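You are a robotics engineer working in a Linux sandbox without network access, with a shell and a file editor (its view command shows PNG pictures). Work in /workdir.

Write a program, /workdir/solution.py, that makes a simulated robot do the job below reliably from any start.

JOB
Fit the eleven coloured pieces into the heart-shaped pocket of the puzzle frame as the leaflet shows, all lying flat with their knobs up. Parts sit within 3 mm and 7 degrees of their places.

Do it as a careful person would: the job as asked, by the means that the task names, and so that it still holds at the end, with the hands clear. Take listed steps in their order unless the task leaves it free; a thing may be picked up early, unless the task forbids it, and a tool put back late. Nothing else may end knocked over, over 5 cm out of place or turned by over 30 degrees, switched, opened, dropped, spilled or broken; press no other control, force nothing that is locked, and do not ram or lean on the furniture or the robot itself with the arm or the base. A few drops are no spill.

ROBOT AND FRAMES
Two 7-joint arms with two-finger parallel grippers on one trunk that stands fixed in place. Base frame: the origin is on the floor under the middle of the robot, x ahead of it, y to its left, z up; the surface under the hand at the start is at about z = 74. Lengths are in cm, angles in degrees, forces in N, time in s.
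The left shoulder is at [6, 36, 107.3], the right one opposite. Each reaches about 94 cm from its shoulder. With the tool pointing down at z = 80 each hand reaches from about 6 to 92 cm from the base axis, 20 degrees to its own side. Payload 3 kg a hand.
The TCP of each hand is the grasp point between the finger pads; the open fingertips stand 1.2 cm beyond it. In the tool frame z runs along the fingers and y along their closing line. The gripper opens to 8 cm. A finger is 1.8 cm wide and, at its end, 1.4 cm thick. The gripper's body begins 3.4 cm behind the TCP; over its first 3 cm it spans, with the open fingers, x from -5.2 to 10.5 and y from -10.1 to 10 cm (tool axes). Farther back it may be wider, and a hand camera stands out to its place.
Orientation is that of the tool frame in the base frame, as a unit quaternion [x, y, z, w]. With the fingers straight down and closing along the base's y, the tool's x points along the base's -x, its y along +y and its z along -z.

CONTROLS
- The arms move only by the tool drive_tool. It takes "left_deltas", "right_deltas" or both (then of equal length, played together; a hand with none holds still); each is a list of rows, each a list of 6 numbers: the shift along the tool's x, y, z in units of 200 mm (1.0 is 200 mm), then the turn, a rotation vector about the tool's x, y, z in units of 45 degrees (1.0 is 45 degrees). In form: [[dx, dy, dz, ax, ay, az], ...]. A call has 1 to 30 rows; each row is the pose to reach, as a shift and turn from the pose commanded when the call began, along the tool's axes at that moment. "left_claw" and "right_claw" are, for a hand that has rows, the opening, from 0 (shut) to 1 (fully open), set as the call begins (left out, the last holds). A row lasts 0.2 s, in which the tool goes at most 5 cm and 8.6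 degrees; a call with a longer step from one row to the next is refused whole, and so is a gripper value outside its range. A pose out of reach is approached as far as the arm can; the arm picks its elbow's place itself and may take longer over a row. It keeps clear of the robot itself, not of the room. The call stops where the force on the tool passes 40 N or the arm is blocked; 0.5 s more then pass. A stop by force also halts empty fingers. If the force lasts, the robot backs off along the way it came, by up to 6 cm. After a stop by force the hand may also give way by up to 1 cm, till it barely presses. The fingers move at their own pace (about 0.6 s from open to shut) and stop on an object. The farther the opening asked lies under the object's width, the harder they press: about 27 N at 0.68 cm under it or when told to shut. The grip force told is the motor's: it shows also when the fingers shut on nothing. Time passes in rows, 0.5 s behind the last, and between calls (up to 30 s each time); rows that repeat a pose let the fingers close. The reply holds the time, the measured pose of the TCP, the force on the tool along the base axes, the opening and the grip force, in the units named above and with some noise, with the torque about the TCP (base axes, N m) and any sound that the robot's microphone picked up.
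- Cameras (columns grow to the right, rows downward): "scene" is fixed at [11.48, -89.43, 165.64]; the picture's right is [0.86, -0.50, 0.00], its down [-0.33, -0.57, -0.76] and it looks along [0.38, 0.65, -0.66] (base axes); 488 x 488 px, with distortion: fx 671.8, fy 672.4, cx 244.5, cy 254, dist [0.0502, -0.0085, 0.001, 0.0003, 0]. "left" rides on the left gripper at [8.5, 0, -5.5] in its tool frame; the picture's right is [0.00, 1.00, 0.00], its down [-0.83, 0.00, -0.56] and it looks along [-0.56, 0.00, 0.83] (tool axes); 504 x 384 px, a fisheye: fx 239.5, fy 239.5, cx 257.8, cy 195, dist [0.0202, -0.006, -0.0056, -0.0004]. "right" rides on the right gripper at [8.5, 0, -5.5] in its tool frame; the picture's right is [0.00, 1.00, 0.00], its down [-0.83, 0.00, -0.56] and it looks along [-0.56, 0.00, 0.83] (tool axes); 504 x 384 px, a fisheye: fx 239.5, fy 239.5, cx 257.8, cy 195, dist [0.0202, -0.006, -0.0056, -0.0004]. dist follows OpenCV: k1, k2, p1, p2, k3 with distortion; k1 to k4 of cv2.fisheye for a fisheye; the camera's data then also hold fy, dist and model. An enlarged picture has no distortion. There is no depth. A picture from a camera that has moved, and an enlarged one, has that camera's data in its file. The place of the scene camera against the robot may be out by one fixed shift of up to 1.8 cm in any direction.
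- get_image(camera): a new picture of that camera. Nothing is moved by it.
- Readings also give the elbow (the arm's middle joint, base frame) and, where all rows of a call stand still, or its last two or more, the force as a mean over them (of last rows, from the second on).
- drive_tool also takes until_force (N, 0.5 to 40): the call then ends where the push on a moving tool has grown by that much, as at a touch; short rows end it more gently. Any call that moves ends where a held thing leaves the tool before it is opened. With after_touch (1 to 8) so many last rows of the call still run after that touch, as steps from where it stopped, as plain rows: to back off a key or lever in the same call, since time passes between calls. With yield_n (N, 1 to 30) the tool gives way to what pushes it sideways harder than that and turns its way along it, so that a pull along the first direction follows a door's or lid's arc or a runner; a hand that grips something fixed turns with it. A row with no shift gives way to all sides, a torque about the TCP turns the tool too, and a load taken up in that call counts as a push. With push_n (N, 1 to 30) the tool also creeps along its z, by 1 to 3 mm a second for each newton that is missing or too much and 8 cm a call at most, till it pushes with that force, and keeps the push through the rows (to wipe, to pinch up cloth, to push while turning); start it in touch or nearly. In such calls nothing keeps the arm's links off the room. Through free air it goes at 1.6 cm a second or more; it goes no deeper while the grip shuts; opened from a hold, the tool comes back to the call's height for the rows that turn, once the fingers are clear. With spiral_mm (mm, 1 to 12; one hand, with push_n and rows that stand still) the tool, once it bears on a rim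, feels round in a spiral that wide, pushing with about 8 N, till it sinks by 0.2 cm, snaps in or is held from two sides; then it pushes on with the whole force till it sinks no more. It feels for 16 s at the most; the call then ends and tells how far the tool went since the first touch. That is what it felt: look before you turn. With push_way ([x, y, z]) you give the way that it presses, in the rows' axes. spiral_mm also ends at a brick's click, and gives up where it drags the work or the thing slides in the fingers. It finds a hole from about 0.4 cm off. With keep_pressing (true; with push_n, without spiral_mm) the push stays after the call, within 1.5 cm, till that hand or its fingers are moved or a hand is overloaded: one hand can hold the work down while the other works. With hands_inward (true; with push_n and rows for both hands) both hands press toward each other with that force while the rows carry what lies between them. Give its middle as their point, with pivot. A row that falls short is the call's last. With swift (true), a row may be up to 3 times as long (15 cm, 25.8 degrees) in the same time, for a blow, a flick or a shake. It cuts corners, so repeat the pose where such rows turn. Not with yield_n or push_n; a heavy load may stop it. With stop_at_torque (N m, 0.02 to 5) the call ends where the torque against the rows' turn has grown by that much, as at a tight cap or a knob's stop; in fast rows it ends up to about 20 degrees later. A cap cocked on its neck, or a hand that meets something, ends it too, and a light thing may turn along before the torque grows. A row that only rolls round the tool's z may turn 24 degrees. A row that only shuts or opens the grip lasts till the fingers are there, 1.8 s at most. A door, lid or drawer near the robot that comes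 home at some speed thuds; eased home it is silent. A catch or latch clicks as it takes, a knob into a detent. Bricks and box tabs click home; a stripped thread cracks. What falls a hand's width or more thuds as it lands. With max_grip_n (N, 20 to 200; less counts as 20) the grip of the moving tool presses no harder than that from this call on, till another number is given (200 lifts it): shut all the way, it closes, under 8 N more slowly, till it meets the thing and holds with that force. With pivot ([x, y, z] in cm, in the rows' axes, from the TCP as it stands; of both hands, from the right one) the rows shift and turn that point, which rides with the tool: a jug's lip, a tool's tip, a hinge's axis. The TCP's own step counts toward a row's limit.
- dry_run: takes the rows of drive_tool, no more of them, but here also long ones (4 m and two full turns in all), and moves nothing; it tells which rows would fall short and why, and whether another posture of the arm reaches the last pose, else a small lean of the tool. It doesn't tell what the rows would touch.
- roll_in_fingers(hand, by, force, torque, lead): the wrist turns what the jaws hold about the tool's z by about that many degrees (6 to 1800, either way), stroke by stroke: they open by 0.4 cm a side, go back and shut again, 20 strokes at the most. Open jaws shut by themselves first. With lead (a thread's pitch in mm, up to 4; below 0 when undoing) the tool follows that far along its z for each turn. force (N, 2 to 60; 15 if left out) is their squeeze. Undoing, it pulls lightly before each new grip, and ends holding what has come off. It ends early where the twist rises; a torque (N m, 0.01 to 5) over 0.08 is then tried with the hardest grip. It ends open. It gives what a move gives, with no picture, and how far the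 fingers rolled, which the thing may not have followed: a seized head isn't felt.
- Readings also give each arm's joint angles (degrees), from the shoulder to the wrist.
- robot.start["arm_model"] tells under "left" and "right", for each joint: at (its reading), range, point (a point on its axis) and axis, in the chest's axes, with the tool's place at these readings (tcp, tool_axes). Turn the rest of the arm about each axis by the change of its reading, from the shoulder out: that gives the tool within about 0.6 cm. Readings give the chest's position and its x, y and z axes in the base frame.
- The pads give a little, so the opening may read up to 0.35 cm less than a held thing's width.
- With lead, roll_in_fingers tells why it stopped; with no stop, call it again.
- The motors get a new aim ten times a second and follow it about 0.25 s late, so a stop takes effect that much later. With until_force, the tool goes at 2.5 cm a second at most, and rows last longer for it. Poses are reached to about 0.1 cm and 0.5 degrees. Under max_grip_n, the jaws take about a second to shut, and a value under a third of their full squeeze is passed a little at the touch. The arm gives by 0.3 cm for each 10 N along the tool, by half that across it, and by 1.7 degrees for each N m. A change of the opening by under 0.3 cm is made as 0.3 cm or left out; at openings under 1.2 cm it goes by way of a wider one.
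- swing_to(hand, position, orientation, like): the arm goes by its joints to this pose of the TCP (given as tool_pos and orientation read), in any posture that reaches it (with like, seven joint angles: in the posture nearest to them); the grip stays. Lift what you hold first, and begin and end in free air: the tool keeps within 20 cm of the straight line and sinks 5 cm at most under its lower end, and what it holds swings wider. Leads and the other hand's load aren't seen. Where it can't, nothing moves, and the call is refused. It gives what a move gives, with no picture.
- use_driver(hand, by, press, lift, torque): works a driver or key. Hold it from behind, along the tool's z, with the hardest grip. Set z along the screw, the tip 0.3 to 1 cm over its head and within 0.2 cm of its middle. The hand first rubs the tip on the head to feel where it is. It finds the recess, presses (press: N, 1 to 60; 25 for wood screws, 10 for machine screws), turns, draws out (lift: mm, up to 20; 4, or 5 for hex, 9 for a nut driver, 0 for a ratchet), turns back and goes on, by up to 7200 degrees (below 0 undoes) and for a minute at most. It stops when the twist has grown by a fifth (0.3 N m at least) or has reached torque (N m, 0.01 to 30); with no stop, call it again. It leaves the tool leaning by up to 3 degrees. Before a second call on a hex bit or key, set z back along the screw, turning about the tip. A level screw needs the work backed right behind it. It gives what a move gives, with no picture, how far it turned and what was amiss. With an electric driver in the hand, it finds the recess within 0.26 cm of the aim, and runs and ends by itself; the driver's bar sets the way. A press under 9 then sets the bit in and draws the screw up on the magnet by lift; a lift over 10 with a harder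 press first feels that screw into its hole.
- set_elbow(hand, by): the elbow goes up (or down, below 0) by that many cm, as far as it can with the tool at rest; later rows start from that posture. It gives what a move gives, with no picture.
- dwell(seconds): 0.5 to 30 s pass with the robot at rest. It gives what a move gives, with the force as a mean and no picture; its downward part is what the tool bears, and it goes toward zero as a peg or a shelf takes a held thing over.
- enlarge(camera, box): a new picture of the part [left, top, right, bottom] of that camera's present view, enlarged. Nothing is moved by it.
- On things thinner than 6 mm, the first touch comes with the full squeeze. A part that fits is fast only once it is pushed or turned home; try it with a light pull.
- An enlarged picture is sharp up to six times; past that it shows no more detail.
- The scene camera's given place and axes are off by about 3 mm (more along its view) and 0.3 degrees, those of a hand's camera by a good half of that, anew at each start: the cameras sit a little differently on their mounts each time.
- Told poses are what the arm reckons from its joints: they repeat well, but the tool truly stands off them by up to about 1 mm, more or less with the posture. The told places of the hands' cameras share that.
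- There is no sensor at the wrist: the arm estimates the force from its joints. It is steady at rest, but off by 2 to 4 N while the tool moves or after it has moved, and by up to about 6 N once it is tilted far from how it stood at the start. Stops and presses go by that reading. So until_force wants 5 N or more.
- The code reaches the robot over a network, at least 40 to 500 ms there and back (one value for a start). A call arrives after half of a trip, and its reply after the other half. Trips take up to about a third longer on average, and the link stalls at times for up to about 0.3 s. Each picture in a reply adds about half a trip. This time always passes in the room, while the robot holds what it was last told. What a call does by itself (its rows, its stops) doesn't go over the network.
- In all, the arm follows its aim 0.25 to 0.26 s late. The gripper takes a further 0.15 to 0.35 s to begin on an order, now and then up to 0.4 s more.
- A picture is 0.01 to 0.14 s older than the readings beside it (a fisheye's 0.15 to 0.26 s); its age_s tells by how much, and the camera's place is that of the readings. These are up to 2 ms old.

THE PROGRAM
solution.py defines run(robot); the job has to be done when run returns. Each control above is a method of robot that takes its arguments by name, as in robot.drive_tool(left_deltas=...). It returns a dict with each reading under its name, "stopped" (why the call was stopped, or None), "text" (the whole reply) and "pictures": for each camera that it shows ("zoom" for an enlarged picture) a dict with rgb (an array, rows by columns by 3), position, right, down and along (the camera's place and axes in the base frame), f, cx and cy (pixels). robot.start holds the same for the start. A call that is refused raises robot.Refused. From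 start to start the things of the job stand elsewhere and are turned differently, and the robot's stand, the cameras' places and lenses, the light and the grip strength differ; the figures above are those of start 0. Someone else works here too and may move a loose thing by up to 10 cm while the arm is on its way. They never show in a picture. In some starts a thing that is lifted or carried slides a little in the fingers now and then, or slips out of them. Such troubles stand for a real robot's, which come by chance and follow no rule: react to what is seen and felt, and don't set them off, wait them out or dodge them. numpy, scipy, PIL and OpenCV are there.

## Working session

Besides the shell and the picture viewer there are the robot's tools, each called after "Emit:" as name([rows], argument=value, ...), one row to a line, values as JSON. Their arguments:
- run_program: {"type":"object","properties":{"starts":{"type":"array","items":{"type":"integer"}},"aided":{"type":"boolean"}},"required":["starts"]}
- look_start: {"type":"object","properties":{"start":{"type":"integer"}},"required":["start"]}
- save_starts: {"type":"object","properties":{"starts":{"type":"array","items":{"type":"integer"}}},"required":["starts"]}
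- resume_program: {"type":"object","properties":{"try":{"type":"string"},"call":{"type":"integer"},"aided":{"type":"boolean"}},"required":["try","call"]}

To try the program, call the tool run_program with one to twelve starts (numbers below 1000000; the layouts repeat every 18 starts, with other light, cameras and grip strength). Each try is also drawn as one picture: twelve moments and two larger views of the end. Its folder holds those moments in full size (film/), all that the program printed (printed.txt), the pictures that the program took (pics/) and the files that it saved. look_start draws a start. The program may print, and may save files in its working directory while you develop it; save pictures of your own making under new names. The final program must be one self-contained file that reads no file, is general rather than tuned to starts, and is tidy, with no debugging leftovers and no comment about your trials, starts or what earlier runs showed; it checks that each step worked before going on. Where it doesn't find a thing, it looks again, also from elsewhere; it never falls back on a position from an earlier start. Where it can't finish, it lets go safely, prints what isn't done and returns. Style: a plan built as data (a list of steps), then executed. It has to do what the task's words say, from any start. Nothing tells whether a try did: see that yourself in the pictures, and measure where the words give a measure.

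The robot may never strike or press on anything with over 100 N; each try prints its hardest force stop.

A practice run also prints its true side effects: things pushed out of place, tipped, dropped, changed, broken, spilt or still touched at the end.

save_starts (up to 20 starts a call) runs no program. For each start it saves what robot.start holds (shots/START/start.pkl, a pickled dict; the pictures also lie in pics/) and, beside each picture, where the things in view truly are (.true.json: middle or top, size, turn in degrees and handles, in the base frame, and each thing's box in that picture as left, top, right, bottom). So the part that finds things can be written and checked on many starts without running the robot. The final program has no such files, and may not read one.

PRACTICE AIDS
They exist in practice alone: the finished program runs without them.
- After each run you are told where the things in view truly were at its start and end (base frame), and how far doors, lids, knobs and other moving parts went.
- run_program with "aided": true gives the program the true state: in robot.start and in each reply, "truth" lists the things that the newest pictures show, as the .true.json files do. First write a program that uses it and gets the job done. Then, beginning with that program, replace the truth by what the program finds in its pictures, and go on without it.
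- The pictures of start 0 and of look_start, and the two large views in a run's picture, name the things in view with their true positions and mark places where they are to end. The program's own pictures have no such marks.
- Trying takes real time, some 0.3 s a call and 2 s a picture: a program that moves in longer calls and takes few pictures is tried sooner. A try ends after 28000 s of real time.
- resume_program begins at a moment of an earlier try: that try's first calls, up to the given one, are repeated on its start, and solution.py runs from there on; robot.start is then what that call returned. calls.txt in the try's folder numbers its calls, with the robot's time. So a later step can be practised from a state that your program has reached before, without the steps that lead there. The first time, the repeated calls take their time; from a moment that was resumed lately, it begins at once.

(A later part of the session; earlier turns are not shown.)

```bash
cd /workdir; cat src/d_survey.py src/e_arm.py src/f_world.py
```

```text
# --------------------------------------------------------------------- The table from above

CELL = 0.25
MAP_X, MAP_Y = np.arange(24, 112, CELL), np.arange(-72, 72, CELL)


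def table_map(views, z, screens=()):
    """The level z from above, in multiples of the table's colour (1 where no view shows it)."""
    points = at_height(grid(MAP_X, MAP_Y), z)
    shades, nearest = np.ones(points.shape, np.float32), np.full(len(points), np.inf)
    for view in views:
        seen = view.shows(points) & ~hidden(view.eye, points, screens, 0.5)
        distance = np.where(seen, norm(points - view.eye, axis=1), np.inf)
        colours = view.colours(view.pixels(points))
        colours /= np.median(colours[distance <= np.percentile(distance[seen], 60)], axis=0)
        shades[distance < nearest] = colours[distance < nearest]
        nearest = np.minimum(nearest, distance)
    return shades.reshape(len(MAP_X), len(MAP_Y), 3)


def best_match(feature, pattern, radius, yaws):
    """Score, x, y and yaw at which a pattern fits a map of values from 0 to 1 best.

    pattern(xy) gives the points that should read 1 and those that should read 0.
    """
    span = np.arange(-radius, radius + CELL / 2, CELL)
    padded = np.pad(feature.astype(np.float32), len(span) // 2)
    high, low = pattern(grid(span, span))
    upright = (high / high.sum() - low / low.sum()).reshape(len(span), -1).astype(np.float32)
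    found = []
    for yaw in yaws:
        turn = cv2.getRotationMatrix2D((len(span) // 2,) * 2, float(yaw), 1)
        template = cv2.warpAffine(upright, turn, upright.shape)
        _, score, _, (j, i) = cv2.minMaxLoc(cv2.matchTemplate(padded, template, cv2.TM_CCORR))
        found.append((score, MAP_X[i], MAP_Y[j], yaw))
    return max(found)


def spot_frame(views, table):
    """The frame's rough pose, by its pale top round the pocket; None if it doesn't show."""
    def pattern(xy):
        border, pocket = depth_in(BORDER, xy), depth_in(HEART, xy)
        return (border > 0) & (pocket < 0), (np.abs(border + 1) < 1) | (np.abs(pocket - 1.5) < 1.5)

    pale = ((table_map(views, table + RIM).min(2) - 1.05) / 0.25).clip(0, 1)
    score, x, y, yaw = best_match(pale, pattern, 17, range(-180, 180, 3))
    return pose(x, y, table, yaw) if score > 0.45 else None


def spot_leaflet(views, table):
    """The leaflet's pose, by the warm white along its foot; None if it doesn't show."""
    def pattern(xy):
        x, y = xy[:, 0], np.abs(xy[:, 1]) - LEAFLET_WIDTH / 2
        foot = (x > 0) & (x < 1.5)
        return foot & (y < 0), (x > -1.5) & (x < 0) & (y < 0) | foot & (y > 0) & (y < 4)

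    shades = table_map(views, table)
    warmth = shades[..., 0] / (shades[..., 2] + 1e-3)
    paper = ((warmth - 1.02) / 0.1).clip(0, 1) * (shades[..., 2] > 0.6)
    score, x, y, yaw = best_match(paper, pattern, 26, range(-30, 31))
    return pose(x, y, table, yaw) if score > 0.3 else None


def spot_pieces(views, table, screens):
    """For each piece the middles of the patches of its colour, the likeliest first."""
    shades = np.log(table_map(views, table + THICKNESS, screens) + 0.15)
    known = np.log(np.array([piece.colour for piece in PIECES.values()] + [(1, 1, 1)]) + 0.15)
    change = shades[:, :, None] - known.astype(np.float32)
    unlike = change.var(3) / 0.01 + change.mean(3) ** 2 / 0.06
    spots = {}
    for index, name in enumerate(PIECES):
        mask = ((unlike.argmin(2) == index) & (unlike[..., index] < 12)).astype(np.uint8)
        mask = cv2.morphologyEx(mask, cv2.MORPH_CLOSE, np.ones((3, 3)))
        mask = cv2.morphologyEx(mask, cv2.MORPH_OPEN, np.ones((7, 7)))
        count, labels, stats, middles = cv2.connectedComponentsWithStats(mask)
        patches = []
        for label in range(1, count):
            area = stats[label, cv2.CC_STAT_AREA] * CELL ** 2
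            doubt = np.median(unlike[labels == label, index]) + (np.log(area / 17) / 0.4) ** 2
            if 4 < area < 60:
                patches.append((doubt, *(middles[label, ::-1] * CELL + (MAP_X[0], MAP_Y[0]))))
        spots[name] = [np.array(patch[1:]) for patch in sorted(patches)]
    return spots


# ------------------------------------------------------------------------------------- Arms

class Mishap(Exception):
    """Something went otherwise than planned; the step may be tried again."""


def tool_pose(aims):
    x, y, z, yaw, tilt = np.moveaxis(aims, -1, 0)
    return pose(x, y, z, yaw, 180 + tilt)


def in_rows(start, tools):
    """Poses as rows of drive_tool, for a tool that is commanded to the pose start."""
    moves = inv(start) @ tools
    turns = Rotation.from_matrix(moves[:, :3, :3]).as_rotvec(degrees=True)
    for k in range(1, len(turns)):
        if norm(turns[k] - turns[k - 1]) > 180:  # The turn goes on past half a circle.
            turns[k] -= 360 * unit(turns[k])
    return np.hstack([moves[:, :3, 3] / 20, turns / 45]).tolist()


def between(waypoints, step, turn=8.0):
    """Aims along waypoints, at most a step and a turn apart, easing in and out."""
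    legs = np.diff(waypoints, axis=0)
    sizes = np.maximum(norm(legs[:, :3], axis=1) / step, norm(legs[:, 3:], axis=1) / turn)
    marks = np.r_[0, np.cumsum(sizes + 1e-6)]
    count = int(marks[-1]) + 3
    speeds = np.minimum(3, np.minimum(np.arange(1, count + 1), np.arange(count, 0, -1)))
    times = np.cumsum(speeds) / speeds.sum() * marks[-1]
    return np.column_stack([np.interp(times, marks, values) for values in np.transpose(waypoints)])


class Arm:
    """One arm with its gripper and camera."""

    def __init__(self, robot, name):
        self.robot, self.name = robot, name
        self.side = 1 if name == "left" else -1
        self.shoulder = SHOULDER * (1, self.side, 1)
        self.lens = robot.start["pictures"][name]
        self.mount_error = np.eye(4)
        self.reading = robot.start
        self.command = self.tool

    @property
    def tool(self):
        """The measured pose of the tool."""
        tool = pose(*self.reading[self.name + "_tool_pos"])
        tool[:3, :3] = Rotation.from_quat(self.reading[self.name + "_orientation"]).as_matrix()
        return tool

    @property
    def opening(self):
        return self.reading[self.name + "_grip_width"]

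    @property
    def askew(self):
        """Whether a move that fell short has left the fingers' closing line off level."""
        return abs(self.command[2, 1]) > 0.07

    @property
    def aim(self):
        return self.aim_for(self.command)

    def aim_for(self, tools):
        """The aims for tool poses, with the yaw that the last joint can take."""
        x, y, z = np.moveaxis(tools[..., :3, 3], -1, 0)
        middle = np.degrees(np.arctan2(y - self.shoulder[1], x - self.shoulder[0])) - 45 * self.side
        yaw = np.degrees(np.arctan2(-tools[..., 0, 1], tools[..., 1, 1]))
        tilt = np.degrees(np.arctan2(tools[..., 2, 0], -tools[..., 2, 2]))
        return np.stack([x, y, z, middle + wrap(yaw - middle), tilt], -1)

    def strain(self, tools):
        """How near to its limits the arm is at tool poses: 0 is at ease, inf out of reach."""
        across, sideways, fingers, place = np.moveaxis(tools[..., :3, :], -1, 0)
        flange = place - TOOL_LENGTH * fingers - self.shoulder
        out = unit(flange - fingers * (flange * fingers).sum(-1, keepdims=True))
        wrist = flange - WRIST_OFFSET * out
        span = norm(wrist, axis=-1)
        corner = (span ** 2 + FOREARM ** 2 - UPPER_ARM ** 2) / (2 * span * FOREARM)
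        slope = np.arccos(corner.clip(-1, 1)) - np.arcsin(wrist[..., 2] / span) + np.radians(12)
        forearm = unit(wrist * (1, 1, 0)) * np.cos(slope)[..., None]
        forearm[..., 2] = -np.sin(slope)
        bend = np.degrees(np.arctan2((forearm * out).sum(-1), (forearm * fingers).sum(-1)))
        skew = np.degrees(np.arcsin((forearm * np.cross(fingers, out)).sum(-1)))
        roll = np.degrees(np.arctan2(-(out * sideways).sum(-1), -(out * across).sum(-1)))
        twist = np.abs(wrap(self.side * roll + 45)) + np.abs(skew)
        cost = (((np.abs(span - 46) - 18).clip(0) / 4) ** 2 + ((twist - 110).clip(0) / 30) ** 2
                + ((20 + np.abs(skew) - bend).clip(0) / 20) ** 2)
        able = ((span > 24) & (span < 71.6) & (twist < 154) & (bend > -22) & (bend < 150)
                & (self.side * place[..., 1] > -20))
        return np.where(able, cost, np.inf)

    def could_reach(self, waypoints):
        """Whether the robot itself finds that the tool can pass through these aims."""
        aims = [self.aim]
        for waypoint in waypoints:
            count = int(abs(waypoint[3] - aims[-1][3]) / 60) + 1
            aims.extend(np.linspace(aims[-1], waypoint, count + 1)[1:])
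        rows = in_rows(self.command, tool_pose(np.array(aims[1:])))
        try:
            reply = self.robot.dry_run(**{self.name + "_deltas": rows})
        except self.robot.Refused:
            return False
        return not any("would fall short" in key for key in reply)

    def follow(self, tools, opening=None, **options):
        """Drive through poses, one for each row."""
        if opening is not None:
            options[self.name + "_claw"] = opening / 8
        for first in range(0, len(tools), 30):
            part = np.array(tools[first:first + 30])
            options[self.name + "_deltas"] = in_rows(self.command, part)
            self.arrive(self.robot.drive_tool(**options), part[-1])

    def arrive(self, reply, goal):
        """Take in the reply to a move; a stop on the way is a mishap."""
        self.reading, self.command = reply, goal
        if reply["stopped"] or np.abs((goal - self.tool) * (8, 8, 8, 1)).max() > 1.0:
            self.command = self.tool
            raise Mishap(f"the {self.name} hand stopped short ({reply['stopped']})")

    def move(self, *waypoints, step=4.5, **options):
        aims = between([self.aim, *waypoints], step)
        self.follow(tool_pose(np.array([*aims, aims[-1]])), **options)

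    def lift_to(self, z):
        """Go straight up, with the tool turned as it is."""
        if self.command[2, 3] < z - 0.3:
            climb = between([np.zeros(3), (0, 0, z - self.command[2, 3])], 1.5)
            self.follow(pose(*climb.T) @ self.command)

    def swing(self, aim, joints):
        """Go to an aim by the joints, into the posture that is nearest to these angles."""
        goal = tool_pose(aim)
        turn = Rotation.from_matrix(goal[:3, :3]).as_quat()
        self.arrive(self.robot.swing_to(hand=self.name, position=aim[:3].tolist(),
                                        orientation=turn.tolist(), like=list(joints)), goal)

    def raise_elbow(self):
        """Bring the elbow back over the arm's line if it has wandered to a side."""
        line = unit(self.command[:2, 3] - self.shoulder[:2])
        elbow = self.reading[self.name + "_elbow"] - self.shoulder
        if abs(line[0] * elbow[1] - line[1] * elbow[0]) > 6:
            self.reading = self.robot.set_elbow(hand=self.name, by=15)

    def set_fingers(self, opening):
        self.follow([self.command], opening)

    def photograph(self):
        picture = self.robot.get_image(camera=self.name)["pictures"][self.name]
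        return View(picture, self.mount_error, self.opening)

    def zoom(self, middle, radius):
        """An enlarged view of a level disc."""
        disc = middle + at_height(circle(radius, 24), 0)
        pixels = project(self.lens, carry(inv(self.tool @ CAMERA @ self.mount_error), disc))
        size = np.array(self.lens["rgb"].shape[1::-1])
        half = np.clip(np.ptp(pixels, axis=0).max() / 2, 24, size.min() / 2 - 20)
        centre = np.clip((pixels.min(0) + pixels.max(0)) / 2, half, size - half)
        box = [int(value) for value in (*(centre - half), *(centre + half))]
        picture = self.robot.enlarge(camera=self.name, box=box)["pictures"]["zoom"]
        return View(picture, self.mount_error, self.opening)


# ------------------------------------------------------------------------- What stands where

WIDE, NARROW = 3.2, 2.2  # Openings for taking a knob and for letting go among other knobs.
HAND_SKIN = np.vstack([skin(box, 1.3) for box in HAND])
UNBOUND = (0.4, 0.4, 0.8, 5, 8, 8)  # How far off a guess at a fallen piece's pose may be.
PLAY = 0.03  # The gap between the visible edges of two things that touch.


def knob_grasps():
    """Tool poses that take a knob with the fingertips just over the piece, in its frame."""
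    yaw, tilt = grid(range(0, 360, 5), [0, 8, 15, 22, 29, 35, 40, 45]).T
    sine, cosine = np.sin(np.radians(tilt)), np.cos(np.radians(tilt))
    height = THICKNESS + 0.25 + 1.2 * cosine + 0.9 * sine
    return pose(0, 0, 0, yaw) @ pose(0.6 * sine, 0, height, 0, 180 + tilt)


GRASPS = knob_grasps()
# Tool poses from which the camera sees the origin well.
VANTAGES = pose(0, 0, 0, *grid(range(0, 360, 30), range(180, 221, 10)).T) @ pose(0, 0, -17)


def home_of(name):
    """A piece's pose in the frame, as the leaflet shows it."""
    return pose(*PIECES[name].home, FLOOR)


def error_of(name, body):
    """The shift (x, y) and the turn from a piece's place to a pose in the frame."""
    return place_of(inv(home_of(name)) @ body)[[0, 1, 3]]


def is_level(body):
    return lean_of(body) < 0.5


def acceptable(error):
    return norm(error[:2]) < 0.26 and abs(error[2]) < 5


def outline_of(name, body):
    return carry(body, at_height(np.array(PIECES[name].outline), 0))[..., :2]


class World:
    """What is known of the things on the table, and what is measured of them in views."""

    def __init__(self):
        self.table = TABLE
        self.frame = self.leaflet = None
        self.loose = {}  # Poses in the base frame.
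        self.seated = {}  # Poses in the puzzle frame.
        self.sides = (-np.inf, np.inf)  # The hands keep between these values of y.

    def pieces(self, but=None):
        seated = {name: self.frame @ body for name, body in self.seated.items()}
        return {name: body for name, body in {**self.loose, **seated}.items() if name != but}

    @property
    def cruise(self):
        """The tool's height at which a held piece clears all knobs."""
        bases = [body[2, 3] for body in self.loose.values()]
        return max([self.table + FLOOR, *bases]) + KNOB_TOP + 4.5

    def on_frame(self, body):
        return depth_in(BORDER, (inv(self.frame) @ body)[:2, 3]) > 0

    def set_table(self, z):
        self.loose = {name: pose(0, 0, z - self.table) @ body for name, body in self.loose.items()}
        self.table = z

    def set_sides(self):
        """Keep the hands near the stretch of the table where the pieces first lay."""
        sideways = [body[1, 3] for body in self.loose.values()] + [-28, 28]
        if not self.seated:
            self.sides = (min(sideways) - 17, max(sideways) + 17)

    def enter(self, name, body):
        """Take note of a piece that was found in any pose."""
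        if lean_of(body) < 3:
            body = pose(*place_of(body))
        local = inv(self.frame) @ body
        if is_level(body) and abs(local[2, 3] - FLOOR) < 0.3 and acceptable(error_of(name, local)):
            self.seated[name] = pose(*local[:2, 3], FLOOR, place_of(local)[3])
        else:
            self.loose[name] = body

    def frame_solid(self):
        return prism(BORDER, 0, RIM) @ inv(self.frame)

    def leeway(self, tools, opening, name=None, over_frame=False):
        """How far the hand, at each of these poses, is from all things but the named piece."""
        fingers = [skin(box, 0.6) for box in finger_boxes(opening)]
        points = carry(tools, np.vstack([HAND_SKIN, *fingers]))
        gaps = np.minimum(points[..., 1] - self.sides[0], self.sides[1] - points[..., 1])
        gaps = np.minimum(gaps, points[..., 2] - self.table)
        if self.leaflet is not None:
            gaps = np.minimum(gaps, distance_to(leaflet_solid(self.leaflet), points) - 0.7)
        low = points[..., 2] < self.cruise - 2
        if low.any():
            solids = [knob_solid(body) for body in self.pieces(but=name).values()]
            solids += [] if over_frame else [self.frame_solid()]
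            gaps[low] = np.min([gaps[low], *(distance_to(s, points[low]) for s in solids)], axis=0)
        return gaps.min(-1)

    def cost(self, arm, tools, opening, name=None, over_frame=False):
        """How awkward tool poses are; inf where they won't do."""
        costs = arm.strain(tools) + np.abs(arm.aim_for(tools)[:, 4]) / 10
        costs[np.abs(tools[:, 2, 1]) > 0.07] = np.inf
        able = np.isfinite(costs)
        if able.any():
            leeway = self.leeway(tools[able], opening, name, over_frame)
            costs[able] += np.where(leeway > 0.2, 5 * (1.2 - leeway).clip(0) ** 2, np.inf)
        return costs

    def route(self, arm, start, goal):
        """Waypoints at a safe height from one aim to another, or None if there are none."""
        ends = np.array([start, goal])
        ends[:, 2] = ends[:, 2].clip(self.cruise)
        reach = ends[:, :2] - arm.shoulder[:2]
        best, least = None, np.inf
        for detour, limit in enumerate((100, 78, 70, 62)):
            inner = ends.copy()
            inner[:, :2] -= unit(reach) * (norm(reach, axis=1, keepdims=True) - limit).clip(0)
            inner[:, 4] *= limit > 75
            waypoints = [ends[0], *inner, ends[1]]
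            tools = tool_pose(between(waypoints, 3.0))
            cost = arm.strain(tools)[2:].max() + detour
            if cost < least:
                leeway = self.leeway(tools, WIDE)
                if leeway.min() > min(leeway[0], leeway[-1]) - 0.3 or leeway.min() > 1.5:
                    best, least = waypoints, cost
        return best

    def free_spots(self, name):
        """Places on the table with room for a piece."""
        spots = at_height(grid(np.arange(40, 86, 2.5), np.arange(-40, 41, 2.5)), self.table)
        room = np.minimum(distance_to(self.frame_solid(), spots) - 6.5,
                          distance_to(leaflet_solid(self.leaflet), spots) - 9)
        for body in self.pieces(but=name).values():
            room = np.minimum(room, norm(spots - body[:3, 3], axis=1) - 8.5)
        return spots[room > 0]

    def ways_in(self, name):
        """Where to lower a piece into the pocket and where to slide it then, in the frame."""
        shifts = np.arange(-0.26, 0.27, 0.02)
        moves = grid(shifts, shifts, np.arange(-2, 2.1, 0.5))
        bodies = home_of(name) @ pose(*moves[:, :2].T, 0, moves[:, 2])
        outlines = outline_of(name, bodies)
        room = np.minimum(depth_in(HEART, outlines).min(1), gap_between(outlines, NOTCH))
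        for other, body in self.seated.items():
            room = np.minimum(room, gap_between(outlines, outline_of(other, body)))
        room -= PLAY
        detour = norm((moves - PIECES[name].snug) * (1, 1, 0.05), axis=1)
        entry = np.argmax(room.clip(None, 0.16) - 0.05 * detour)
        seat = np.argmin(detour + 10 * (-room).clip(0))
        return bodies[entry], bodies[seat], room[entry]

    def visible(self, view, edges, body, name, others):
        """The edges of a body that neither the hand, the frame nor other pieces hide."""
        points = carry(body, edges.points)
        near = {other: at for other, at in others.items()
                if other != name and norm(points - at[:3, 3], axis=1).min(initial=99) < 9}
        kept = view.shows(points)
        kept &= ~hidden(view.eye, points, [body_solid(*item) for item in near.items()])
        kept &= ~hidden(view.eye, points, [knob_solid(at) for at in near.values()], 0.12)
        if name is not None:
            local, eye = carry(inv(self.frame), points), view.eye_from(self.frame)
            on_top = local + (eye - local) * (RIM - local[:, 2:]) / (eye[2] - local[:, 2:])
            kept &= ((local[:, 2] > RIM) | (depth_in(BORDER, on_top[:, :2]) < 0)
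                     | (depth_in(HEART, on_top[:, :2]) > 0.05))
        return edges.only(kept)

    def edges_of(self, view, name, body, held=None):
        """The visible edges of a piece, or of the frame if there is no name."""
        eye = view.eye_from(body)
        edges = frame_edges(eye) if name is None else piece_edges(name, eye)
        return self.visible(view, edges, body, name, {**self.pieces(), **(held or {})})

    def refine(self, view, name, body, spread, reaches, held=None):
        """A body's pose fitted to a view, and the share of its visible edges that fit."""
        edges = self.edges_of(view, name, body, held)
        change, share = fit_edges([view], [edges], lambda numbers: [body @ pose(*numbers)],
                                  spread, reaches)
        return body @ pose(*change), share

    def best_fit(self, view, name, guesses, spread, reaches):
        """The pose of a piece that fits a view best, from guesses; None if none fits."""
        fits = []
        for body in guesses:
            body, _ = self.refine(view, name, body, spread, reaches)
            fits.append(self.refine(view, name, body, np.multiply(spread, 0.5), (3, 2, 2)))
        body, share = max(fits, key=lambda fit: fit[1])
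        return body if share > 0.65 else None

    def identify(self, view, name, place):
        """The pose of a piece that lies level near a place; None if the view shows none."""
        guesses = pose(*place, np.arange(0, 360, 5))
        ranked = view.rank([(body, self.edges_of(view, name, body)) for body in guesses], 0.22)
        give = 0.06 * (view.eye[2] < self.table + 25)  # Only a near view tells the height.
        return self.best_fit(view, name, ranked[:5], (0.3, 0.3, give, 4), (8, 5, 3))

    def identify_fallen(self, view, name, xy):
        """The pose of a piece near xy that may lie on other things, or lean on them."""
        leans = pose(0, 0, 0, *np.vstack([(0, 0), grid(range(0, 360, 45), (15, 30))]).T)
        turns = (leans[:, None] @ pose(0, 0, 0, np.arange(0, 360, 10))).reshape(-1, 4, 4)
        guesses = np.vstack([pose(*xy, self.table + z) @ turns for z in (0.3, 1.9, 3.5)])
        ranked = view.rank([(body, piece_edges(name, view.eye_from(body))) for body in guesses], 0.35)
        return self.best_fit(view, name, ranked[:40], UNBOUND, (12, 8, 5, 3))
```

```bash
cd /workdir; sed -n 1,290p src/g_job.py
```

```text
# ---------------------------------------------------------------------------------- The job

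# Aims are given for the left hand; the right hand takes their mirror image.
REST, REST_JOINTS = (42, 29, 102, 0, 0), (10, -30, 2, 157, 1, 52, 11)
LOOKOUTS = [(54, 22, 120, 0, 0), (68, 24, 108, 0, 0), (46, 22, 108, 0, 0), (56, 30, 116, -25, 10)]
CALIBRATION_TURNS = [(75, 10), (-10, 0), (-95, 25), (-180, 35)]  # Yaw from the arm's line, tilt.
# Heights over the pocket's floor at which a piece halts on its way in.
STAIRS = (1.6, 1.35, 1.05, 0.8, 0.55, 0.35)
# Shifts and turns that are tried in turn where a piece meets an edge on its way in.
NUDGES = [(0, 0, 0), (0, 0, 0), (0.07, 0, 0), (-0.07, 0, 0), (0, 0.07, 0), (0, -0.07, 0),
          (0, 0, 1.5), (0, 0, -1.5)]
HANDOVER = (48, 0)  # Both hands reach this spot in any turn.
DETOUR = 14  # The cost of laying a piece down on its way.
SWEEP = 2.6
ATTEMPTS = 8


class Job:
    """The steps of the plan, and the moves that they are made of."""

    def __init__(self, robot):
        self.troubles = (Mishap, robot.Refused)
        self.arms = {name: Arm(robot, name) for name in ("left", "right")}
        self.world = World()
        self.arm = self.arms["left"]  # The arm at work,
        self.held = None  # the name of the piece in its fingers,
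        self.grip = None  # and that piece's pose in the tool frame.
        self.due = {}  # The pieces whose turn has come, with the grasps tried on each.
        self.laid = []  # Poses in which pieces have been laid down.
        self.last_seen = {}  # Where pieces were when they were lost from sight.
        self.last_yaw = 0.0  # The hand's turn in the last look from above.
        self.calibrated = False

    # Moving

    def travel(self, arm, goal, opening=None):
        """Rise, go over everything to a goal and stay at a safe height there."""
        arm.lift_to(self.world.cruise)
        waypoints = self.world.route(arm, arm.aim, goal)
        if waypoints is None:
            raise Mishap(f"the {arm.name} hand finds no free way")
        arm.move(*waypoints, opening=opening)
        arm.raise_elbow()

    def go_to_post(self, arm, post):
        aim = np.array(post) * (1, arm.side, 1, arm.side, 1)
        if norm(aim - arm.aim) > 1:
            self.travel(arm, aim)

    def retire(self, arm):
        """Take an arm to its rest, out of the other's way and into a fresh posture."""
        rest = np.array(REST) * (1, arm.side, 1, arm.side, 1)
        if norm(rest - arm.aim) > 1:
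            aim = arm.aim
            line = aim[:2] - arm.shoulder[:2]
            aim[:2] -= unit(line) * max(0, norm(line) - 72)
            aim[2] = max(aim[2], self.world.cruise + 7.5)
            if arm.askew:
                arm.lift_to(aim[2])
            else:
                self.travel(arm, aim)
            arm.swing(rest, REST_JOINTS)

    def make_way_for(self, arm):
        for other in self.arms.values():
            if other is not arm:
                self.retire(other)

    def arms_in_turn(self):
        return sorted(self.arms.values(), key=lambda arm: arm is not self.arm)

    def can_visit(self, arm, stops):
        """Whether an arm can come down on each of these aims in turn."""
        waypoints = [arm.aim]
        for stop in stops:
            route = self.world.route(arm, waypoints[-1], stop)
            if route is None:
                return False
            waypoints += [*route, stop]
        self.make_way_for(arm)
        return arm.could_reach(waypoints[1:])

    # Looking

    def survey(self):
        """Find the leaflet, the frame and all loose pieces, from further lookouts if need be."""
        world = self.world
        known, world.loose = world.loose, {}
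        for lookout in LOOKOUTS:
            for arm in self.arms_in_turn():
                self.go_to_post(arm, lookout)
            views = {arm: arm.photograph() for arm in self.arms.values()}
            leaflet = spot_leaflet(views.values(), world.table)
            world.leaflet = world.leaflet if leaflet is None else leaflet
            missing = ["leaflet"] if world.leaflet is None else []
            missing += [] if self.find_frame(views) else ["frame"]
            if not missing:
                self.find_pieces(views, known)
                missing = self.missing_pieces()
            if not missing:
                return
        raise Mishap("not found: " + ", ".join(missing))

    def missing_pieces(self):
        return [name for name in PIECES if name not in self.world.pieces()]

    def best_placed(self, views, point):
        """The arms whose views show a point, the nearest first."""
        arms = [arm for arm, view in views.items() if view.shows(point[None])[0]]
        return sorted(arms, key=lambda arm: norm(views[arm].eye - point))

    def find_frame(self, views):
        world = self.world
        rough = spot_frame(views.values(), world.table)
        for arm in [] if rough is None else self.best_placed(views, rough[:3, 3]):
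            world.frame = rough
            view = arm.zoom(rough[:3, 3] + (0, 0, RIM), 16)
            frame, share = world.refine(view, None, rough, (0.5, 0.5, 0.3, 2), (12, 8, 4, 2))
            if share > 0.5:
                world.frame = pose(*frame[:2, 3], world.table, place_of(frame)[3])
                return True
        return False

    def find_pieces(self, views, known):
        """Look at the patches of the missing pieces' colours, first from afar, then closely."""
        world = self.world
        screens = [leaflet_solid(world.leaflet), world.frame_solid()]
        spots = spot_pieces(views.values(), world.table, screens)
        for name in self.missing_pieces():
            self.find_on_table(views, name, spots[name], known.get(name))
        world.set_sides()
        if self.missing_pieces():
            spots = spot_pieces(views.values(), world.table, screens[:1])
        for name in self.missing_pieces():
            hints = [self.last_seen[name], world.frame[:2, 3]] if name in self.last_seen else []
            self.find_fallen(name, spots[name][:2] + hints)

    def find_on_table(self, views, name, spots, known):
        world = self.world
        if known is not None and any(norm(spot - known[:2, 3]) < 1.5 for spot in spots):
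            if name not in self.last_seen:
                world.loose[name] = known
                return
        for spot in spots[:4]:
            middle = np.r_[spot, world.table + THICKNESS]
            for arm in self.best_placed(views, middle)[:1]:
                body = world.identify(arm.zoom(middle, 5.5), name, (*spot, world.table))
                if body is not None:
                    world.loose[name] = body
                    return

    def find_fallen(self, name, spots):
        world = self.world
        for spot in spots:
            view = self.look_at(np.r_[spot, world.table + 2], 9)
            body = None if view is None else world.identify_fallen(view, name, spot)
            if body is not None:
                world.enter(name, body)
                return

    def look_at(self, point, radius):
        """A view of a disc from above, if possible from another side than the last; or None."""
        tools, options = pose(*point) @ VANTAGES, []
        for arm in self.arms.values():
            aims = arm.aim_for(tools)
            costs = (self.world.cost(arm, tools, WIDE) + 4 * (arm is not self.arm)
                     + 2 * np.cos(np.radians(aims[:, 3] - self.last_yaw)))
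            options += [(cost, arm, aim) for cost, aim in zip(costs, aims) if np.isfinite(cost)]
        for _, arm, aim in sorted(options, key=lambda option: option[0]):
            if self.can_visit(arm, [aim]):
                self.arm, self.last_yaw = arm, aim[3]
                self.travel(arm, aim, WIDE)
                return arm.zoom(point, radius)
        return None

    def calibrate(self, hand):
        """Measure how a camera sits on its hand, and the table's height, on the frame's edges."""
        arm = self.arm = self.arms[hand]
        world, views = self.world, []
        self.make_way_for(arm)
        arm.mount_error = np.eye(4)
        line = world.frame[:2, 3] - arm.shoulder[:2]
        for turn, tilt in CALIBRATION_TURNS:
            xy = arm.shoulder[:2] + unit(line) * min(norm(line), 77 if turn < -150 else 68)
            yaw = np.degrees(np.arctan2(line[1], line[0])) + arm.side * turn
            self.travel(arm, np.array([*xy, world.table + 20, yaw, tilt]))
            views.append(arm.zoom(world.frame[:3, 3] + (0, 0, RIM), 13))

        def placing(numbers):
            """The frame moves by four numbers, the camera by six, and each view a little more."""
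            errors = numbers[4:10] + numbers[10:].reshape(-1, 6)
            return [view.camera @ inv(view.camera @ pose(*error)) @ world.frame @ pose(*numbers[:4])
                    for view, error in zip(views, errors)]

        spread = [0.5, 0.5, 0.04 if self.calibrated else 0.5, 2] + [0.2] * 6
        spread += [0.02, 0.02, 0.02, 0.04, 0.04, 0.04] * len(views)
        edges = [world.edges_of(view, None, world.frame) for view in views]
        numbers, share = fit_edges(views, edges, placing, spread, (16, 10, 6, 3, 2, 2))
        if share < 0.85:
            raise Mishap("the frame isn't where it was")
        arm.mount_error = pose(*numbers[4:10])
        world.frame = world.frame @ pose(*numbers[:4])
        world.set_table(world.frame[2, 3])
        self.calibrated = True

    def inspect_pocket(self, view):
        """Measure the frame and the pieces in it anew; gives the pieces that are seen to lie flat."""
        world = self.world
        held = {self.held: view.tool @ self.grip} if self.held else {}
        frame, share = world.refine(view, None, world.frame, (0.2, 0.2, 0.03, 1),
                                    (8, 5, 3, 2, 2), held)
        if share < 0.6:
            raise Mishap("the frame isn't where it was")
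        world.frame, seen = frame, []
        for name, body in world.seated.items():
            near = world.refine(view, name, frame @ body, (0.03, 0.03, 0, 0.6), (4, 3, 2, 2), held)
            far = world.refine(view, name, frame @ body, (0.15, 0.15, 0, 2), (10, 6, 4, 2, 2), held)
            body, share = far if far[1] > near[1] + 0.1 else near
            if share > 0.6:
                world.seated[name] = inv(frame) @ body
                seen.append(name)
        return seen

    def review(self):
        """Look into the pocket from two sides; gives the error of each piece in it."""
        world = self.world
        errors = {name: [] for name in world.seated}
        for _ in range(2):
            view = self.look_at(world.frame[:3, 3] + (0, 0, RIM), 10)
            if view is None:
                raise Mishap("no hand can look into the frame")
            for name in self.inspect_pocket(view):
                errors[name].append(error_of(name, world.seated[name]))
        errors = {name: np.mean(found, axis=0) for name, found in errors.items() if found}
        self.reject([name for name in world.seated
                     if name not in errors or not acceptable(errors[name])])
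        return errors

    def reject(self, names):
        """Strike pieces from the list of those in their places."""
        for name in names:
            self.last_seen[name] = (self.world.frame @ self.world.seated.pop(name))[:2, 3]
        if names:
            raise Mishap("not seen lying flat and in place: " + ", ".join(names))

    def inspect_grip(self, view=None):
        """Measure how the held piece sits in the fingers; False if it can't be made out."""
        arm, name, world = self.arm, self.held, self.world
        self.feel_grip()
        view = view or arm.zoom(carry(arm.tool @ self.grip, np.array([(0, 0, 1.2)]))[0], 4.2)

        def refine(grip, spread, reaches):
            def placing(numbers):
                x, y, z, spin, pitch, roll = numbers
                return [view.tool @ pose(x, y, z, 0, pitch, roll) @ grip @ pose(0, 0, 0, spin)]

            edges = world.edges_of(view, name, view.tool @ grip)
            numbers, share = fit_edges([view], [edges], placing, spread, reaches)
            return inv(view.tool) @ placing(numbers)[0], share

        grip, share = refine(self.grip, (0.03, 0.015, 0.015, 0.7, 0.2, 0.1), (5, 3, 2, 2))
        if share < 0.8:
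            slips = grid([0, 0.4, 0.8], range(-24, 25, 8), range(-20, 21, 10))
            guesses = (view.tool @ pose(0, 0, 0, 0, slips[:, 1]) @ self.grip
                       @ pose(0, 0, -slips[:, 0], slips[:, 2]))
            ranked = view.rank([(body, world.edges_of(view, name, body)) for body in guesses], 0.06)
            for body in [view.tool @ grip, *ranked[:6]]:
                other = inv(view.tool) @ body
                other = pose(0, self.grip[1, 3] - other[1, 3]) @ other
                other, _ = refine(other, (0.2, 0.015, 0.2, 5, 4, 0.1), (10, 6, 4))
                other, fitting = refine(other, (0.1, 0.015, 0.1, 2, 2, 0.1), (3, 2, 2))
                if fitting > share + 0.08:
                    grip, share = other, fitting
        if share > 0.55:
            self.grip = grip
        return share > 0.55

    def feel_grip(self):
        if not 1.0 < self.arm.opening < 1.5:
            raise Mishap(f"the {self.held} piece isn't held by its knob")

    # Planning

    def grasp_costs(self, arm, name, body, sweep=0.0):
        """For each grasp, the cost of taking the piece at a pose and of putting it in its place."""
        world = self.world
        tools = body @ GRASPS @ pose(0, sweep)
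        take = world.cost(arm, tools, WIDE + 1.8 * abs(sweep), name, world.on_frame(body))
```

```bash
cd /workdir; sed -n 290,560p src/g_job.py; cat src/z_dev.py; cat dev/lib.py; cat dev/ed.py
```

```text
        take = world.cost(arm, tools, WIDE + 1.8 * abs(sweep), name, world.on_frame(body))
        put = np.full(len(GRASPS), np.inf)
        able = np.isfinite(take)
        put[able] = world.cost(arm, world.frame @ home_of(name) @ GRASPS[able], NARROW, name, True)
        return take, 1.5 * put

    def choose_grasp(self, name):
        """An arm, a grasp and a sweep that bring a piece to its place or, failing that, nearer.

        With a sweep the hand comes down that far to a side, and a finger draws the knob over.
        """
        world, body = self.world, self.world.loose[name]
        for sweeps in ([0.0], [-SWEEP, SWEEP]):
            options = []
            for arm, sweep in product(self.arms.values(), sweeps):
                take, put = self.grasp_costs(arm, name, body, sweep)
                starts = arm.aim_for(body @ GRASPS @ pose(0, sweep))
                ends = arm.aim_for(world.frame @ home_of(name) @ GRASPS)
                turning = np.abs(ends[:, 3] - starts[:, 3]) + np.abs(starts[:, 3] - arm.aim[3])
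                for grasp in self.due[name]:
                    take += 3 * np.exp(-norm(GRASPS - grasp, axis=(1, 2)) ** 2 / 0.1)
                choices = [(1, take + DETOUR)]
                choices += [(2, take + put + turning / 400)] if is_level(body) else []
                for legs, costs in choices:
                    options += [(costs[k], arm, GRASPS[k], sweep, [starts[k], ends[k]][:legs])
                                for k in np.argsort(costs)[:12] if np.isfinite(costs[k])]
            for _, arm, grasp, sweep, stops in sorted(options, key=lambda option: option[0]):
                if self.can_visit(arm, stops):
                    return arm, grasp, sweep
        raise Mishap(f"no hand reaches the {name} piece")

    def choose_spot(self, distance):
        """A pose on the table for the held piece, if possible one from which it goes home.

        It should be at least that distance from the frame, and unlike those chosen before.
        """
        arm, name, world = self.arm, self.held, self.world
        spots, turns = world.free_spots(name), np.arange(-180, 180, 20)
        bodies = pose(*spots.T[:, :, None], place_of(arm.command @ self.grip)[3] + turns)
        costs = arm.strain(bodies @ inv(self.grip)) + np.abs(turns) / 200
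        costs += norm(spots[:, :2] - HANDOVER, axis=1)[:, None] / 4
        costs += 2 * (distance - distance_to(world.frame_solid(), spots))[:, None].clip(0)
        for body in self.laid[-3:]:
            costs += 4 * np.exp(-norm((bodies - body) * (6, 6, 6, 1), axis=(2, 3)) ** 2 / 30)
        bodies = bodies.reshape(-1, 4, 4)[np.argsort(costs, axis=None)[:150]]
        bodies = bodies[np.isfinite(world.cost(arm, bodies @ inv(self.grip), WIDE, name))][:24]

        def onward(body):
            costs = [sum(self.grasp_costs(other, name, body)).min() for other in self.arms.values()]
            return min(*costs, DETOUR)

        for body in [*sorted(bodies[:8], key=onward), *bodies[8:]]:
            if self.can_visit(arm, [arm.aim_for(body @ inv(self.grip))]):
                self.laid.append(body)
                return body
        raise Mishap(f"there is no free spot for the {name} piece")

    def can_deliver(self):
        """Whether the piece can go to its place the way it is held."""
        tool = self.world.frame @ home_of(self.held) @ inv(self.grip)
        cost = self.world.cost(self.arm, tool[None], NARROW, self.held, True)[0]
        return 1.5 * cost < DETOUR and self.can_visit(self.arm, [self.arm.aim_for(tool)])

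    # Handling

    def pick(self, name):
        """Take a loose piece by its knob and lift it, unless it lies otherwise than was thought."""
        world = self.world
        arm, grasp, sweep = self.choose_grasp(name)
        self.arm, expected = arm, world.loose[name]
        self.travel(arm, arm.aim_for(expected @ grasp @ pose(0, sweep)), WIDE + 1.8 * abs(sweep))
        self.last_seen[name] = expected[:2, 3]
        view = arm.zoom(expected[:3, 3] + (0, 0, THICKNESS), 5)
        if is_level(expected):
            body = world.identify(view, name, expected[:3, 3])
        else:
            body = world.best_fit(view, name, [expected], UNBOUND, (16, 10, 6, 3))
        if body is None:
            raise Mishap(f"the {name} piece isn't where it was")
        world.loose[name] = body
        if np.abs((body - expected) * (7, 7, 7, 1)).max() > 1:
            return
        self.due[name].append(grasp)
        aim = arm.aim_for(body @ grasp @ pose(0, sweep))
        arm.move(aim + (0, 0, 2.5, 0, 0), step=1.5)
        arm.move(aim, step=0.5, until_force=15)
        for opening in (6.0, 4.0, 2.0, 0.0) if sweep else (0.0,):
            arm.set_fingers(opening)
        self.held, self.grip = name, inv(grasp)
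        del world.loose[name]
        self.feel_grip()
        self.measure_grip(body)
        arm.lift_to(world.cruise)
        self.feel_grip()

    def measure_grip(self, body):
        """Measure the piece in the shut fingers while it still lies, near a pose."""
        arm = self.arm
        view, share = arm.zoom(body[:3, 3] + (0, 0, THICKNESS), 4.2), 0
        if is_level(body):
            body = pose(*-arm.tool[:2, 1] * (inv(arm.tool) @ body)[1, 3]) @ body
            body, share = self.world.refine(view, self.held, body, (0.1, 0.1, 0.02, 2),
                                            (12, 8, 4, 2, 2))
            self.grip = inv(view.tool) @ body
        if share < 0.7:
            self.inspect_grip(view)

    def let_go(self, opening):
        """Open the fingers and lift the hand away."""
        self.last_seen[self.held] = self.arm.tool[:2, 3]
        self.held = None
        self.arm.set_fingers(opening)
        self.arm.lift_to(self.world.cruise)

    def set_down(self, distance=0):
        """Lay the held piece on a free spot of the table, that far from the frame if possible."""
        arm, name = self.arm, self.held
        self.inspect_grip()
        body = self.choose_spot(distance)
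        self.travel(arm, arm.aim_for(body @ inv(self.grip)))
        self.inspect_grip()
        aim = arm.aim_for(body @ inv(self.grip))
        arm.move(aim + (0, 0, 2.0, 0, 0), step=1.5)
        arm.move(aim, step=0.4, until_force=15)
        self.world.loose[name] = body
        self.let_go(WIDE)

    def steer(self, body, bias):
        """Move the held piece to a pose, and learn from the arm's miss what to add next time.

        Gives that miss: x, y and z, and the turn about the vertical.
        """
        arm = self.arm
        aim = arm.aim_for(body @ inv(self.grip))
        aim[:4] += bias
        arm.move(aim, step=1.0)
        miss = place_of(arm.tool @ self.grip) - place_of(body)
        miss[3] = wrap(miss[3])
        bias -= 0.5 * miss * (1, 1, 0, 1)
        return miss

    def lower_in(self, nudge):
        """Lower the held piece into its gap in small steps; False if it meets an edge."""
        arm, world = self.arm, self.world
        entry, seat, room = world.ways_in(self.held)
        entry = world.frame @ entry @ pose(*nudge[:2], 0, nudge[2])
        self.steer(entry @ pose(0, 0, 1.9), np.zeros(4))
        if not self.inspect_grip():
            return False
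        bias, misses = np.zeros(4), []
        for height in STAIRS:
            for _ in range(4 if height == STAIRS[1] else 1):
                misses.append(self.steer(entry @ pose(0, 0, height), bias))
                if norm(misses[-1][:2]) + 0.05 * abs(misses[-1][3]) < max(0.5 * room, 0.035):
                    break
            if misses[-1][2] - misses[:2][-1][2] > 0.16:
                return False
        bias[2] = -misses[-1][2]
        self.inspect_grip()
        body = inv(entry) @ arm.tool @ self.grip
        if lean_of(body) > 3 or body[2, 3] > STAIRS[-1] + 0.2:
            return False
        for height in (0.15, 0.05):
            self.steer(world.frame @ seat @ pose(0, 0, height), bias)
        return True

    def insert(self):
        """Carry the held piece to the frame and put it in its place."""
        arm, name, world = self.arm, self.held, self.world
        self.travel(arm, arm.aim_for(world.frame @ home_of(name) @ inv(self.grip)))
        for nudge in NUDGES:
            middle = (world.frame @ home_of(name))[:3, 3] + (0, 0, THICKNESS)
            if not self.inspect_grip():
                raise Mishap(f"the {name} piece can't be made out in the fingers")
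            self.inspect_pocket(arm.zoom(middle, 9))
            if self.lower_in(nudge):
                x, y, _, yaw = place_of(inv(world.frame) @ arm.tool @ self.grip)
                world.seated[name] = pose(x, y, FLOOR, yaw)
                self.let_go(NARROW)
                seen = self.inspect_pocket(arm.zoom(middle, 8))
                if name not in seen or not acceptable(error_of(name, world.seated[name])):
                    self.reject([name])
                return
            arm.lift_to(world.cruise)
        raise Mishap(f"the {name} piece doesn't go in")

    def bring_home(self, name):
        """Bring a piece to its place, by way of the table where one grasp won't do."""
        for _ in range(6):
            level = is_level(self.world.loose[name])
            self.pick(name)
            if self.held and level and self.can_deliver():
                return self.insert()
            if self.held:
                self.set_down()
        raise Mishap(f"no hand brings the {name} piece to its place")

    def catch_up(self):
        """Put in all pieces whose turn has come, in their order."""
        for name in self.due:
            if name not in self.world.seated:
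                self.bring_home(name)

    def free_hands(self):
        """Get the hands empty and clear of everything."""
        arm = self.arm
        if self.held and not 1.0 < arm.opening < 1.5:
            self.let_go(max(WIDE, min(8, arm.opening + 1)))
        for other in self.arms_in_turn():
            other.lift_to(self.world.cruise + (0 if self.held else 4))
            if other.askew:
                self.retire(other)
        if self.held:
            self.set_down(distance=15)

    def recover(self):
        """Find out how things stand after a mishap."""
        self.free_hands()
        self.survey()
        if self.world.seated and not any(map(self.world.on_frame, self.world.loose.values())):
            self.review()

    # Steps, besides survey and calibrate

    def fit(self, name):
        self.due.setdefault(name, [])
        self.catch_up()

    def check(self):
        """Make sure that every piece lies flat and in its place."""
        self.catch_up()
        for name, error in self.review().items():
            print(f"{name}: {10 * norm(error[:2]):.1f} mm and {abs(error[2]):.1f} degrees off")

    def withdraw(self):
        self.free_hands()
        for arm in self.arms_in_turn():
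            self.retire(arm)

    def carry_out(self, step, *arguments):
        """Do a step; after a mishap, look over the table again and try once more."""
        for attempt in range(ATTEMPTS):
            try:
                if attempt and step != "withdraw":
                    self.recover()
                getattr(self, step)(*arguments)
                return True
            except self.troubles as mishap:
                print(" ".join([step, *arguments]) + f": {mishap}")
        return False


def run(robot):
    job = Job(robot)
    for index, step in enumerate(PLAN):
        if not job.carry_out(*step):
            job.carry_out("withdraw")
            print("Not done:", "; ".join(" ".join(left) for left in PLAN[index:]))
            return
    print("All eleven pieces lie in their places.")


# ======================= development harness (not part of the final program) =======================
import pickle as _pk, time as _time, traceback as _tb
import copy as _copy
_JOB = []; _LOG = []; _T = {'clock': 0.0}
np.set_printoptions(suppress=True, precision=2, linewidth=200)
_say = open('trace.txt', 'w')
def _note(*a):
    print('%6.1f' % _T['clock'], *a, file=_say, flush=True)
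class _Spy:
    def __init__(s, r): s._r = r; s.start = r.start; s.Refused = r.Refused; _LOG.append(('start', {}, _pack(r.start), None))
    def __getattr__(s, n):
        f = getattr(s._r, n)
        def g(**k):
            j = _JOB[0]; st = _copy.deepcopy(dict(world=vars(j.world), held=j.held, grip=j.grip, arms={h: (a.mount_error, a.opening) for h, a in j.arms.items()})) if n in ('enlarge', 'get_image') else None
            r = f(**k); _LOG.append((n, k, _pack(r), st)); _T['clock'] = r.get('clock', _T['clock']); _T['n'] = len(_LOG) - 1
            if r.get('stopped'): _note('STOP', r['stopped'])
            if n == 'dry_run' and any('short' in key for key in r): _note('dry', r['text'][:300].replace('\n', ' '))
            for h, sd in (('left', 1), ('right', -1)):
                if h + '_elbow' in r: _T['elbow' + h] = max(_T.get('elbow' + h, 0), sd * r[h + '_elbow'][1]); _T['low' + h] = min(_T.get('low' + h, 200), r[h + '_elbow'][2])
            return r
        return g
def _pack(r):
    r = dict(r)
    if r.get('pictures'): r['pictures'] = {c: dict(p, rgb=cv2.imencode('.png', p['rgb'])[1]) for c, p in r['pictures'].items()}
    return r
def _wrap(cls, name, show):
    f = getattr(cls, name)
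    def g(s, *a, **k):
        before = show(s, a, None, None) if getattr(show, 'pre', False) else None
        r = f(s, *a, **k); t = show(s, a, r, before)
        if t is not None: _note('#%d' % _T.get('n', 0), name, *t)
        return r
    setattr(cls, name, g)
def _grip(s, a, r, before):
    if before is None: return s.grip.copy()
    d = inv(before) @ s.grip
    return [s.held, 'change', place_of(d), 'lean %.1f' % lean_of(d), 'share', _T['share'], 'SLIP' if norm(d[:3, 3]) > .1 or lean_of(d) > 1.5 or abs(place_of(d)[3]) > 2 else '']
_grip.pre = True
_fe = fit_edges
def fit_edges(*a):
    r = _fe(*a); _T['share'] = round(float(r[1]), 2); _SH.append(_T['share']); return r
_SH = []
_wrap(Job, 'inspect_grip', _grip)
_wrap(Job, 'calibrate', lambda s, a, r, b: [a[0], s.arm.mount_error[:3, 3], Rotation.from_matrix(s.arm.mount_error[:3, :3]).as_rotvec(degrees=True), place_of(s.world.frame), _T['share']])
_wrap(Job, 'survey', lambda s, a, r, b: [place_of(s.world.frame), place_of(s.world.leaflet), np.array(s.world.sides), ' '.join('%s(%.0f %.0f %.0f)' % (n[:3], *place_of(b)[[0, 1, 3]]) for n, b in s.world.loose.items())])
_wrap(Job, 'choose_grasp', lambda s, a, r, b: [a[0], r[0].name, r[2], r[0].aim_for(s.world.loose[a[0]] @ r[1]), r[0].aim_for(s.world.frame @ home_of(a[0]) @ r[1])])
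_wrap(Job, 'choose_spot', lambda s, a, r, b: [place_of(r)])
_wrap(Job, 'pick', lambda s, a, r, b: [a[0], s.held, s.arm.opening, _T['share'], s.held and (s.grip @ [0, 0, 2.65, 1])[:3], s.arm.reading[s.arm.name + '_joint angles']])
_wrap(Job, 'steer', lambda s, a, r, b: ['h %.2f' % ((inv(s.world.frame) @ a[0])[2, 3] - FLOOR), r * (10, 10, 10, 1), s.arm.reading[s.arm.name + '_ft_force']])
_wrap(Job, 'lower_in', lambda s, a, r, b: [s.held, a[0], r])
_wrap(Job, 'inspect_pocket', lambda s, a, r, b: [place_of(s.world.frame), ' '.join('%s(%.1f %.1f %.1f|%.0f)' % (n[:3], *(error_of(n, s.world.seated[n]) * (10, 10, 1)), 100 * max(_SH[len(_SH) - 2 * (len(s.world.seated) - k):][:2])) for k, n in enumerate(s.world.seated))])
_wrap(World, 'ways_in', lambda s, a, r, b: [a[0], *[place_of(inv(home_of(a[0])) @ x)[[0, 1, 3]] * (10, 10, 1) for x in r[:2]], 'room %.2f' % (10 * r[2])])
_wrap(World, 'identify', lambda s, a, r, b: [a[1], None if r is None else place_of(r), max(_SH[-9::2])] if r is None or a[0].eye[2] < 100 else None)
_wrap(World, 'identify_fallen', lambda s, a, r, b: [a[1], a[2], None if r is None else (place_of(r), 'lean %.1f' % lean_of(r)), np.array(sorted(_SH[-79::2])[::-1][:8])])
_J = Job.__init__
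def _ji(s, r): _JOB.append(s); _J(s, r)
Job.__init__ = _ji
_M = Mishap.__init__
def _mi(s, *a): _M(s, *a); _note('#%d' % _T.get('n', 0), 'MISHAP', *a)
Mishap.__init__ = _mi
_run = run
def run(robot):
    t = _time.time()
    try: _run(_Spy(robot))
    finally:
        _pk.dump(_LOG, open('log.pkl', 'wb'))
        print('real %.0f s, cpu %.0f s' % (_time.time() - t, _time.process_time()), {k: round(v, 1) for k, v in _T.items()})
import glob,pickle,sys,time
for _f in sorted(glob.glob('/workdir/src/[a-y]_*.py')): exec(compile(open(_f).read(),_f,'exec'))
np.set_printoptions(suppress=True,precision=3,linewidth=200)
SZ={(4.0,4.8):'black',(4.2,4.8):'pink',(4.3,6.3):'purple',(4.4,5.1):'red',(4.5,5.0):'blue',(4.7,4.6):'teal',(4.7,5.7):'yellow',(5.2,4.8):'orange',(5.3,4.5):'white',(5.6,4.8):'brown',(6.3,4.5):'green'}
def named(tr):
    return {(SZ.get(tuple(t['size'][:2]),'?') if t['name']=='puzzle piece' else t['name']):t for t in tr}
def true_pose(n,t):
    o=np.array(PIECES[n].outline); c=(o.min(0)+o.max(0))/2
    return pose(*t['centre'][:2],t['centre'][2]-1.5,t['yaw'])@pose(*-c)
def overlay(view,items,zoom=2,crop=None):
    im=cv2.resize(view.rgb.astype(np.uint8),None,fx=zoom,fy=zoom,interpolation=cv2.INTER_CUBIC)
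    for edges,body in items:
        if not len(edges.points): continue
        uv,n=view.trace(edges,body); m,_,w=view.match(edges,body,2.5); r=((m-uv)*n).sum(1)
        for p,ww,rr in zip(uv,w,r):
            c=(255,0,0) if ww==0 else (0,255,0) if abs(rr)<1.3 else (255,255,0)
            cv2.circle(im,tuple(int(v) for v in ((p+.5)*zoom-.5)*8),10,c,-1,cv2.LINE_AA,3)
    return im
def sheet(ims,n,fn='/workdir/dev/t.png'):
    h=max(i.shape[0] for i in ims); w=max(i.shape[1] for i in ims)
    ims=[cv2.copyMakeBorder(i,0,h-i.shape[0],0,w-i.shape[1],cv2.BORDER_CONSTANT) for i in ims]
    while len(ims)%n: ims.append(np.zeros_like(ims[0]))
    cv2.imwrite(fn,np.vstack([np.hstack(ims[i:i+n]) for i in range(0,len(ims),n)])[...,::-1])
def unpack(r):
    r=dict(r)
    if r.get('pictures'): r['pictures']={c:dict(p,rgb=cv2.imdecode(p['rgb'],1)) for c,p in r['pictures'].items()}
    return r
def loadlog(run): return pickle.load(open(glob.glob(f'/workdir/runs/{run}*/log.pkl')[0],'rb'))
class Fake: pass
def at(L,i):
    """job and view as at call i"""
    n,k,r,st=L[i]; r=unpack(r); h=k['camera']; f=Fake(); f.start=unpack(L[0][2]); j=Job(f)
    import copy; st=copy.deepcopy(st); vars(j.world).update(st['world']); j.held=st['held']; j.grip=st['grip']; j.arm=j.arms[h]
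    j.arm.reading=[e[2] for e in L[:i] if h+'_tool_pos' in e[2]][-1]; j.arm.mount_error=st['arms'][h][0]
    return j,View(list(r['pictures'].values())[0],*st['arms'][h])
def sub(fn,*pairs):
    fn='/workdir/src/'+fn; s=open(fn).read()
    for a,b in zip(pairs[::2],pairs[1::2]):
        assert s.count(a)==1,(fn,s.count(a),a)
        s=s.replace(a,b)
    open(fn,'w').write(s)
def between_marks(fn,a,b,new):
    fn='/workdir/src/'+fn; s=open(fn).read(); assert s.count(a)==1,(a,s.count(a)); i=s.index(a); j=s.index(b,i+1) if b else len(s)
    open(fn,'w').write(s[:i]+new+s[j:])
```

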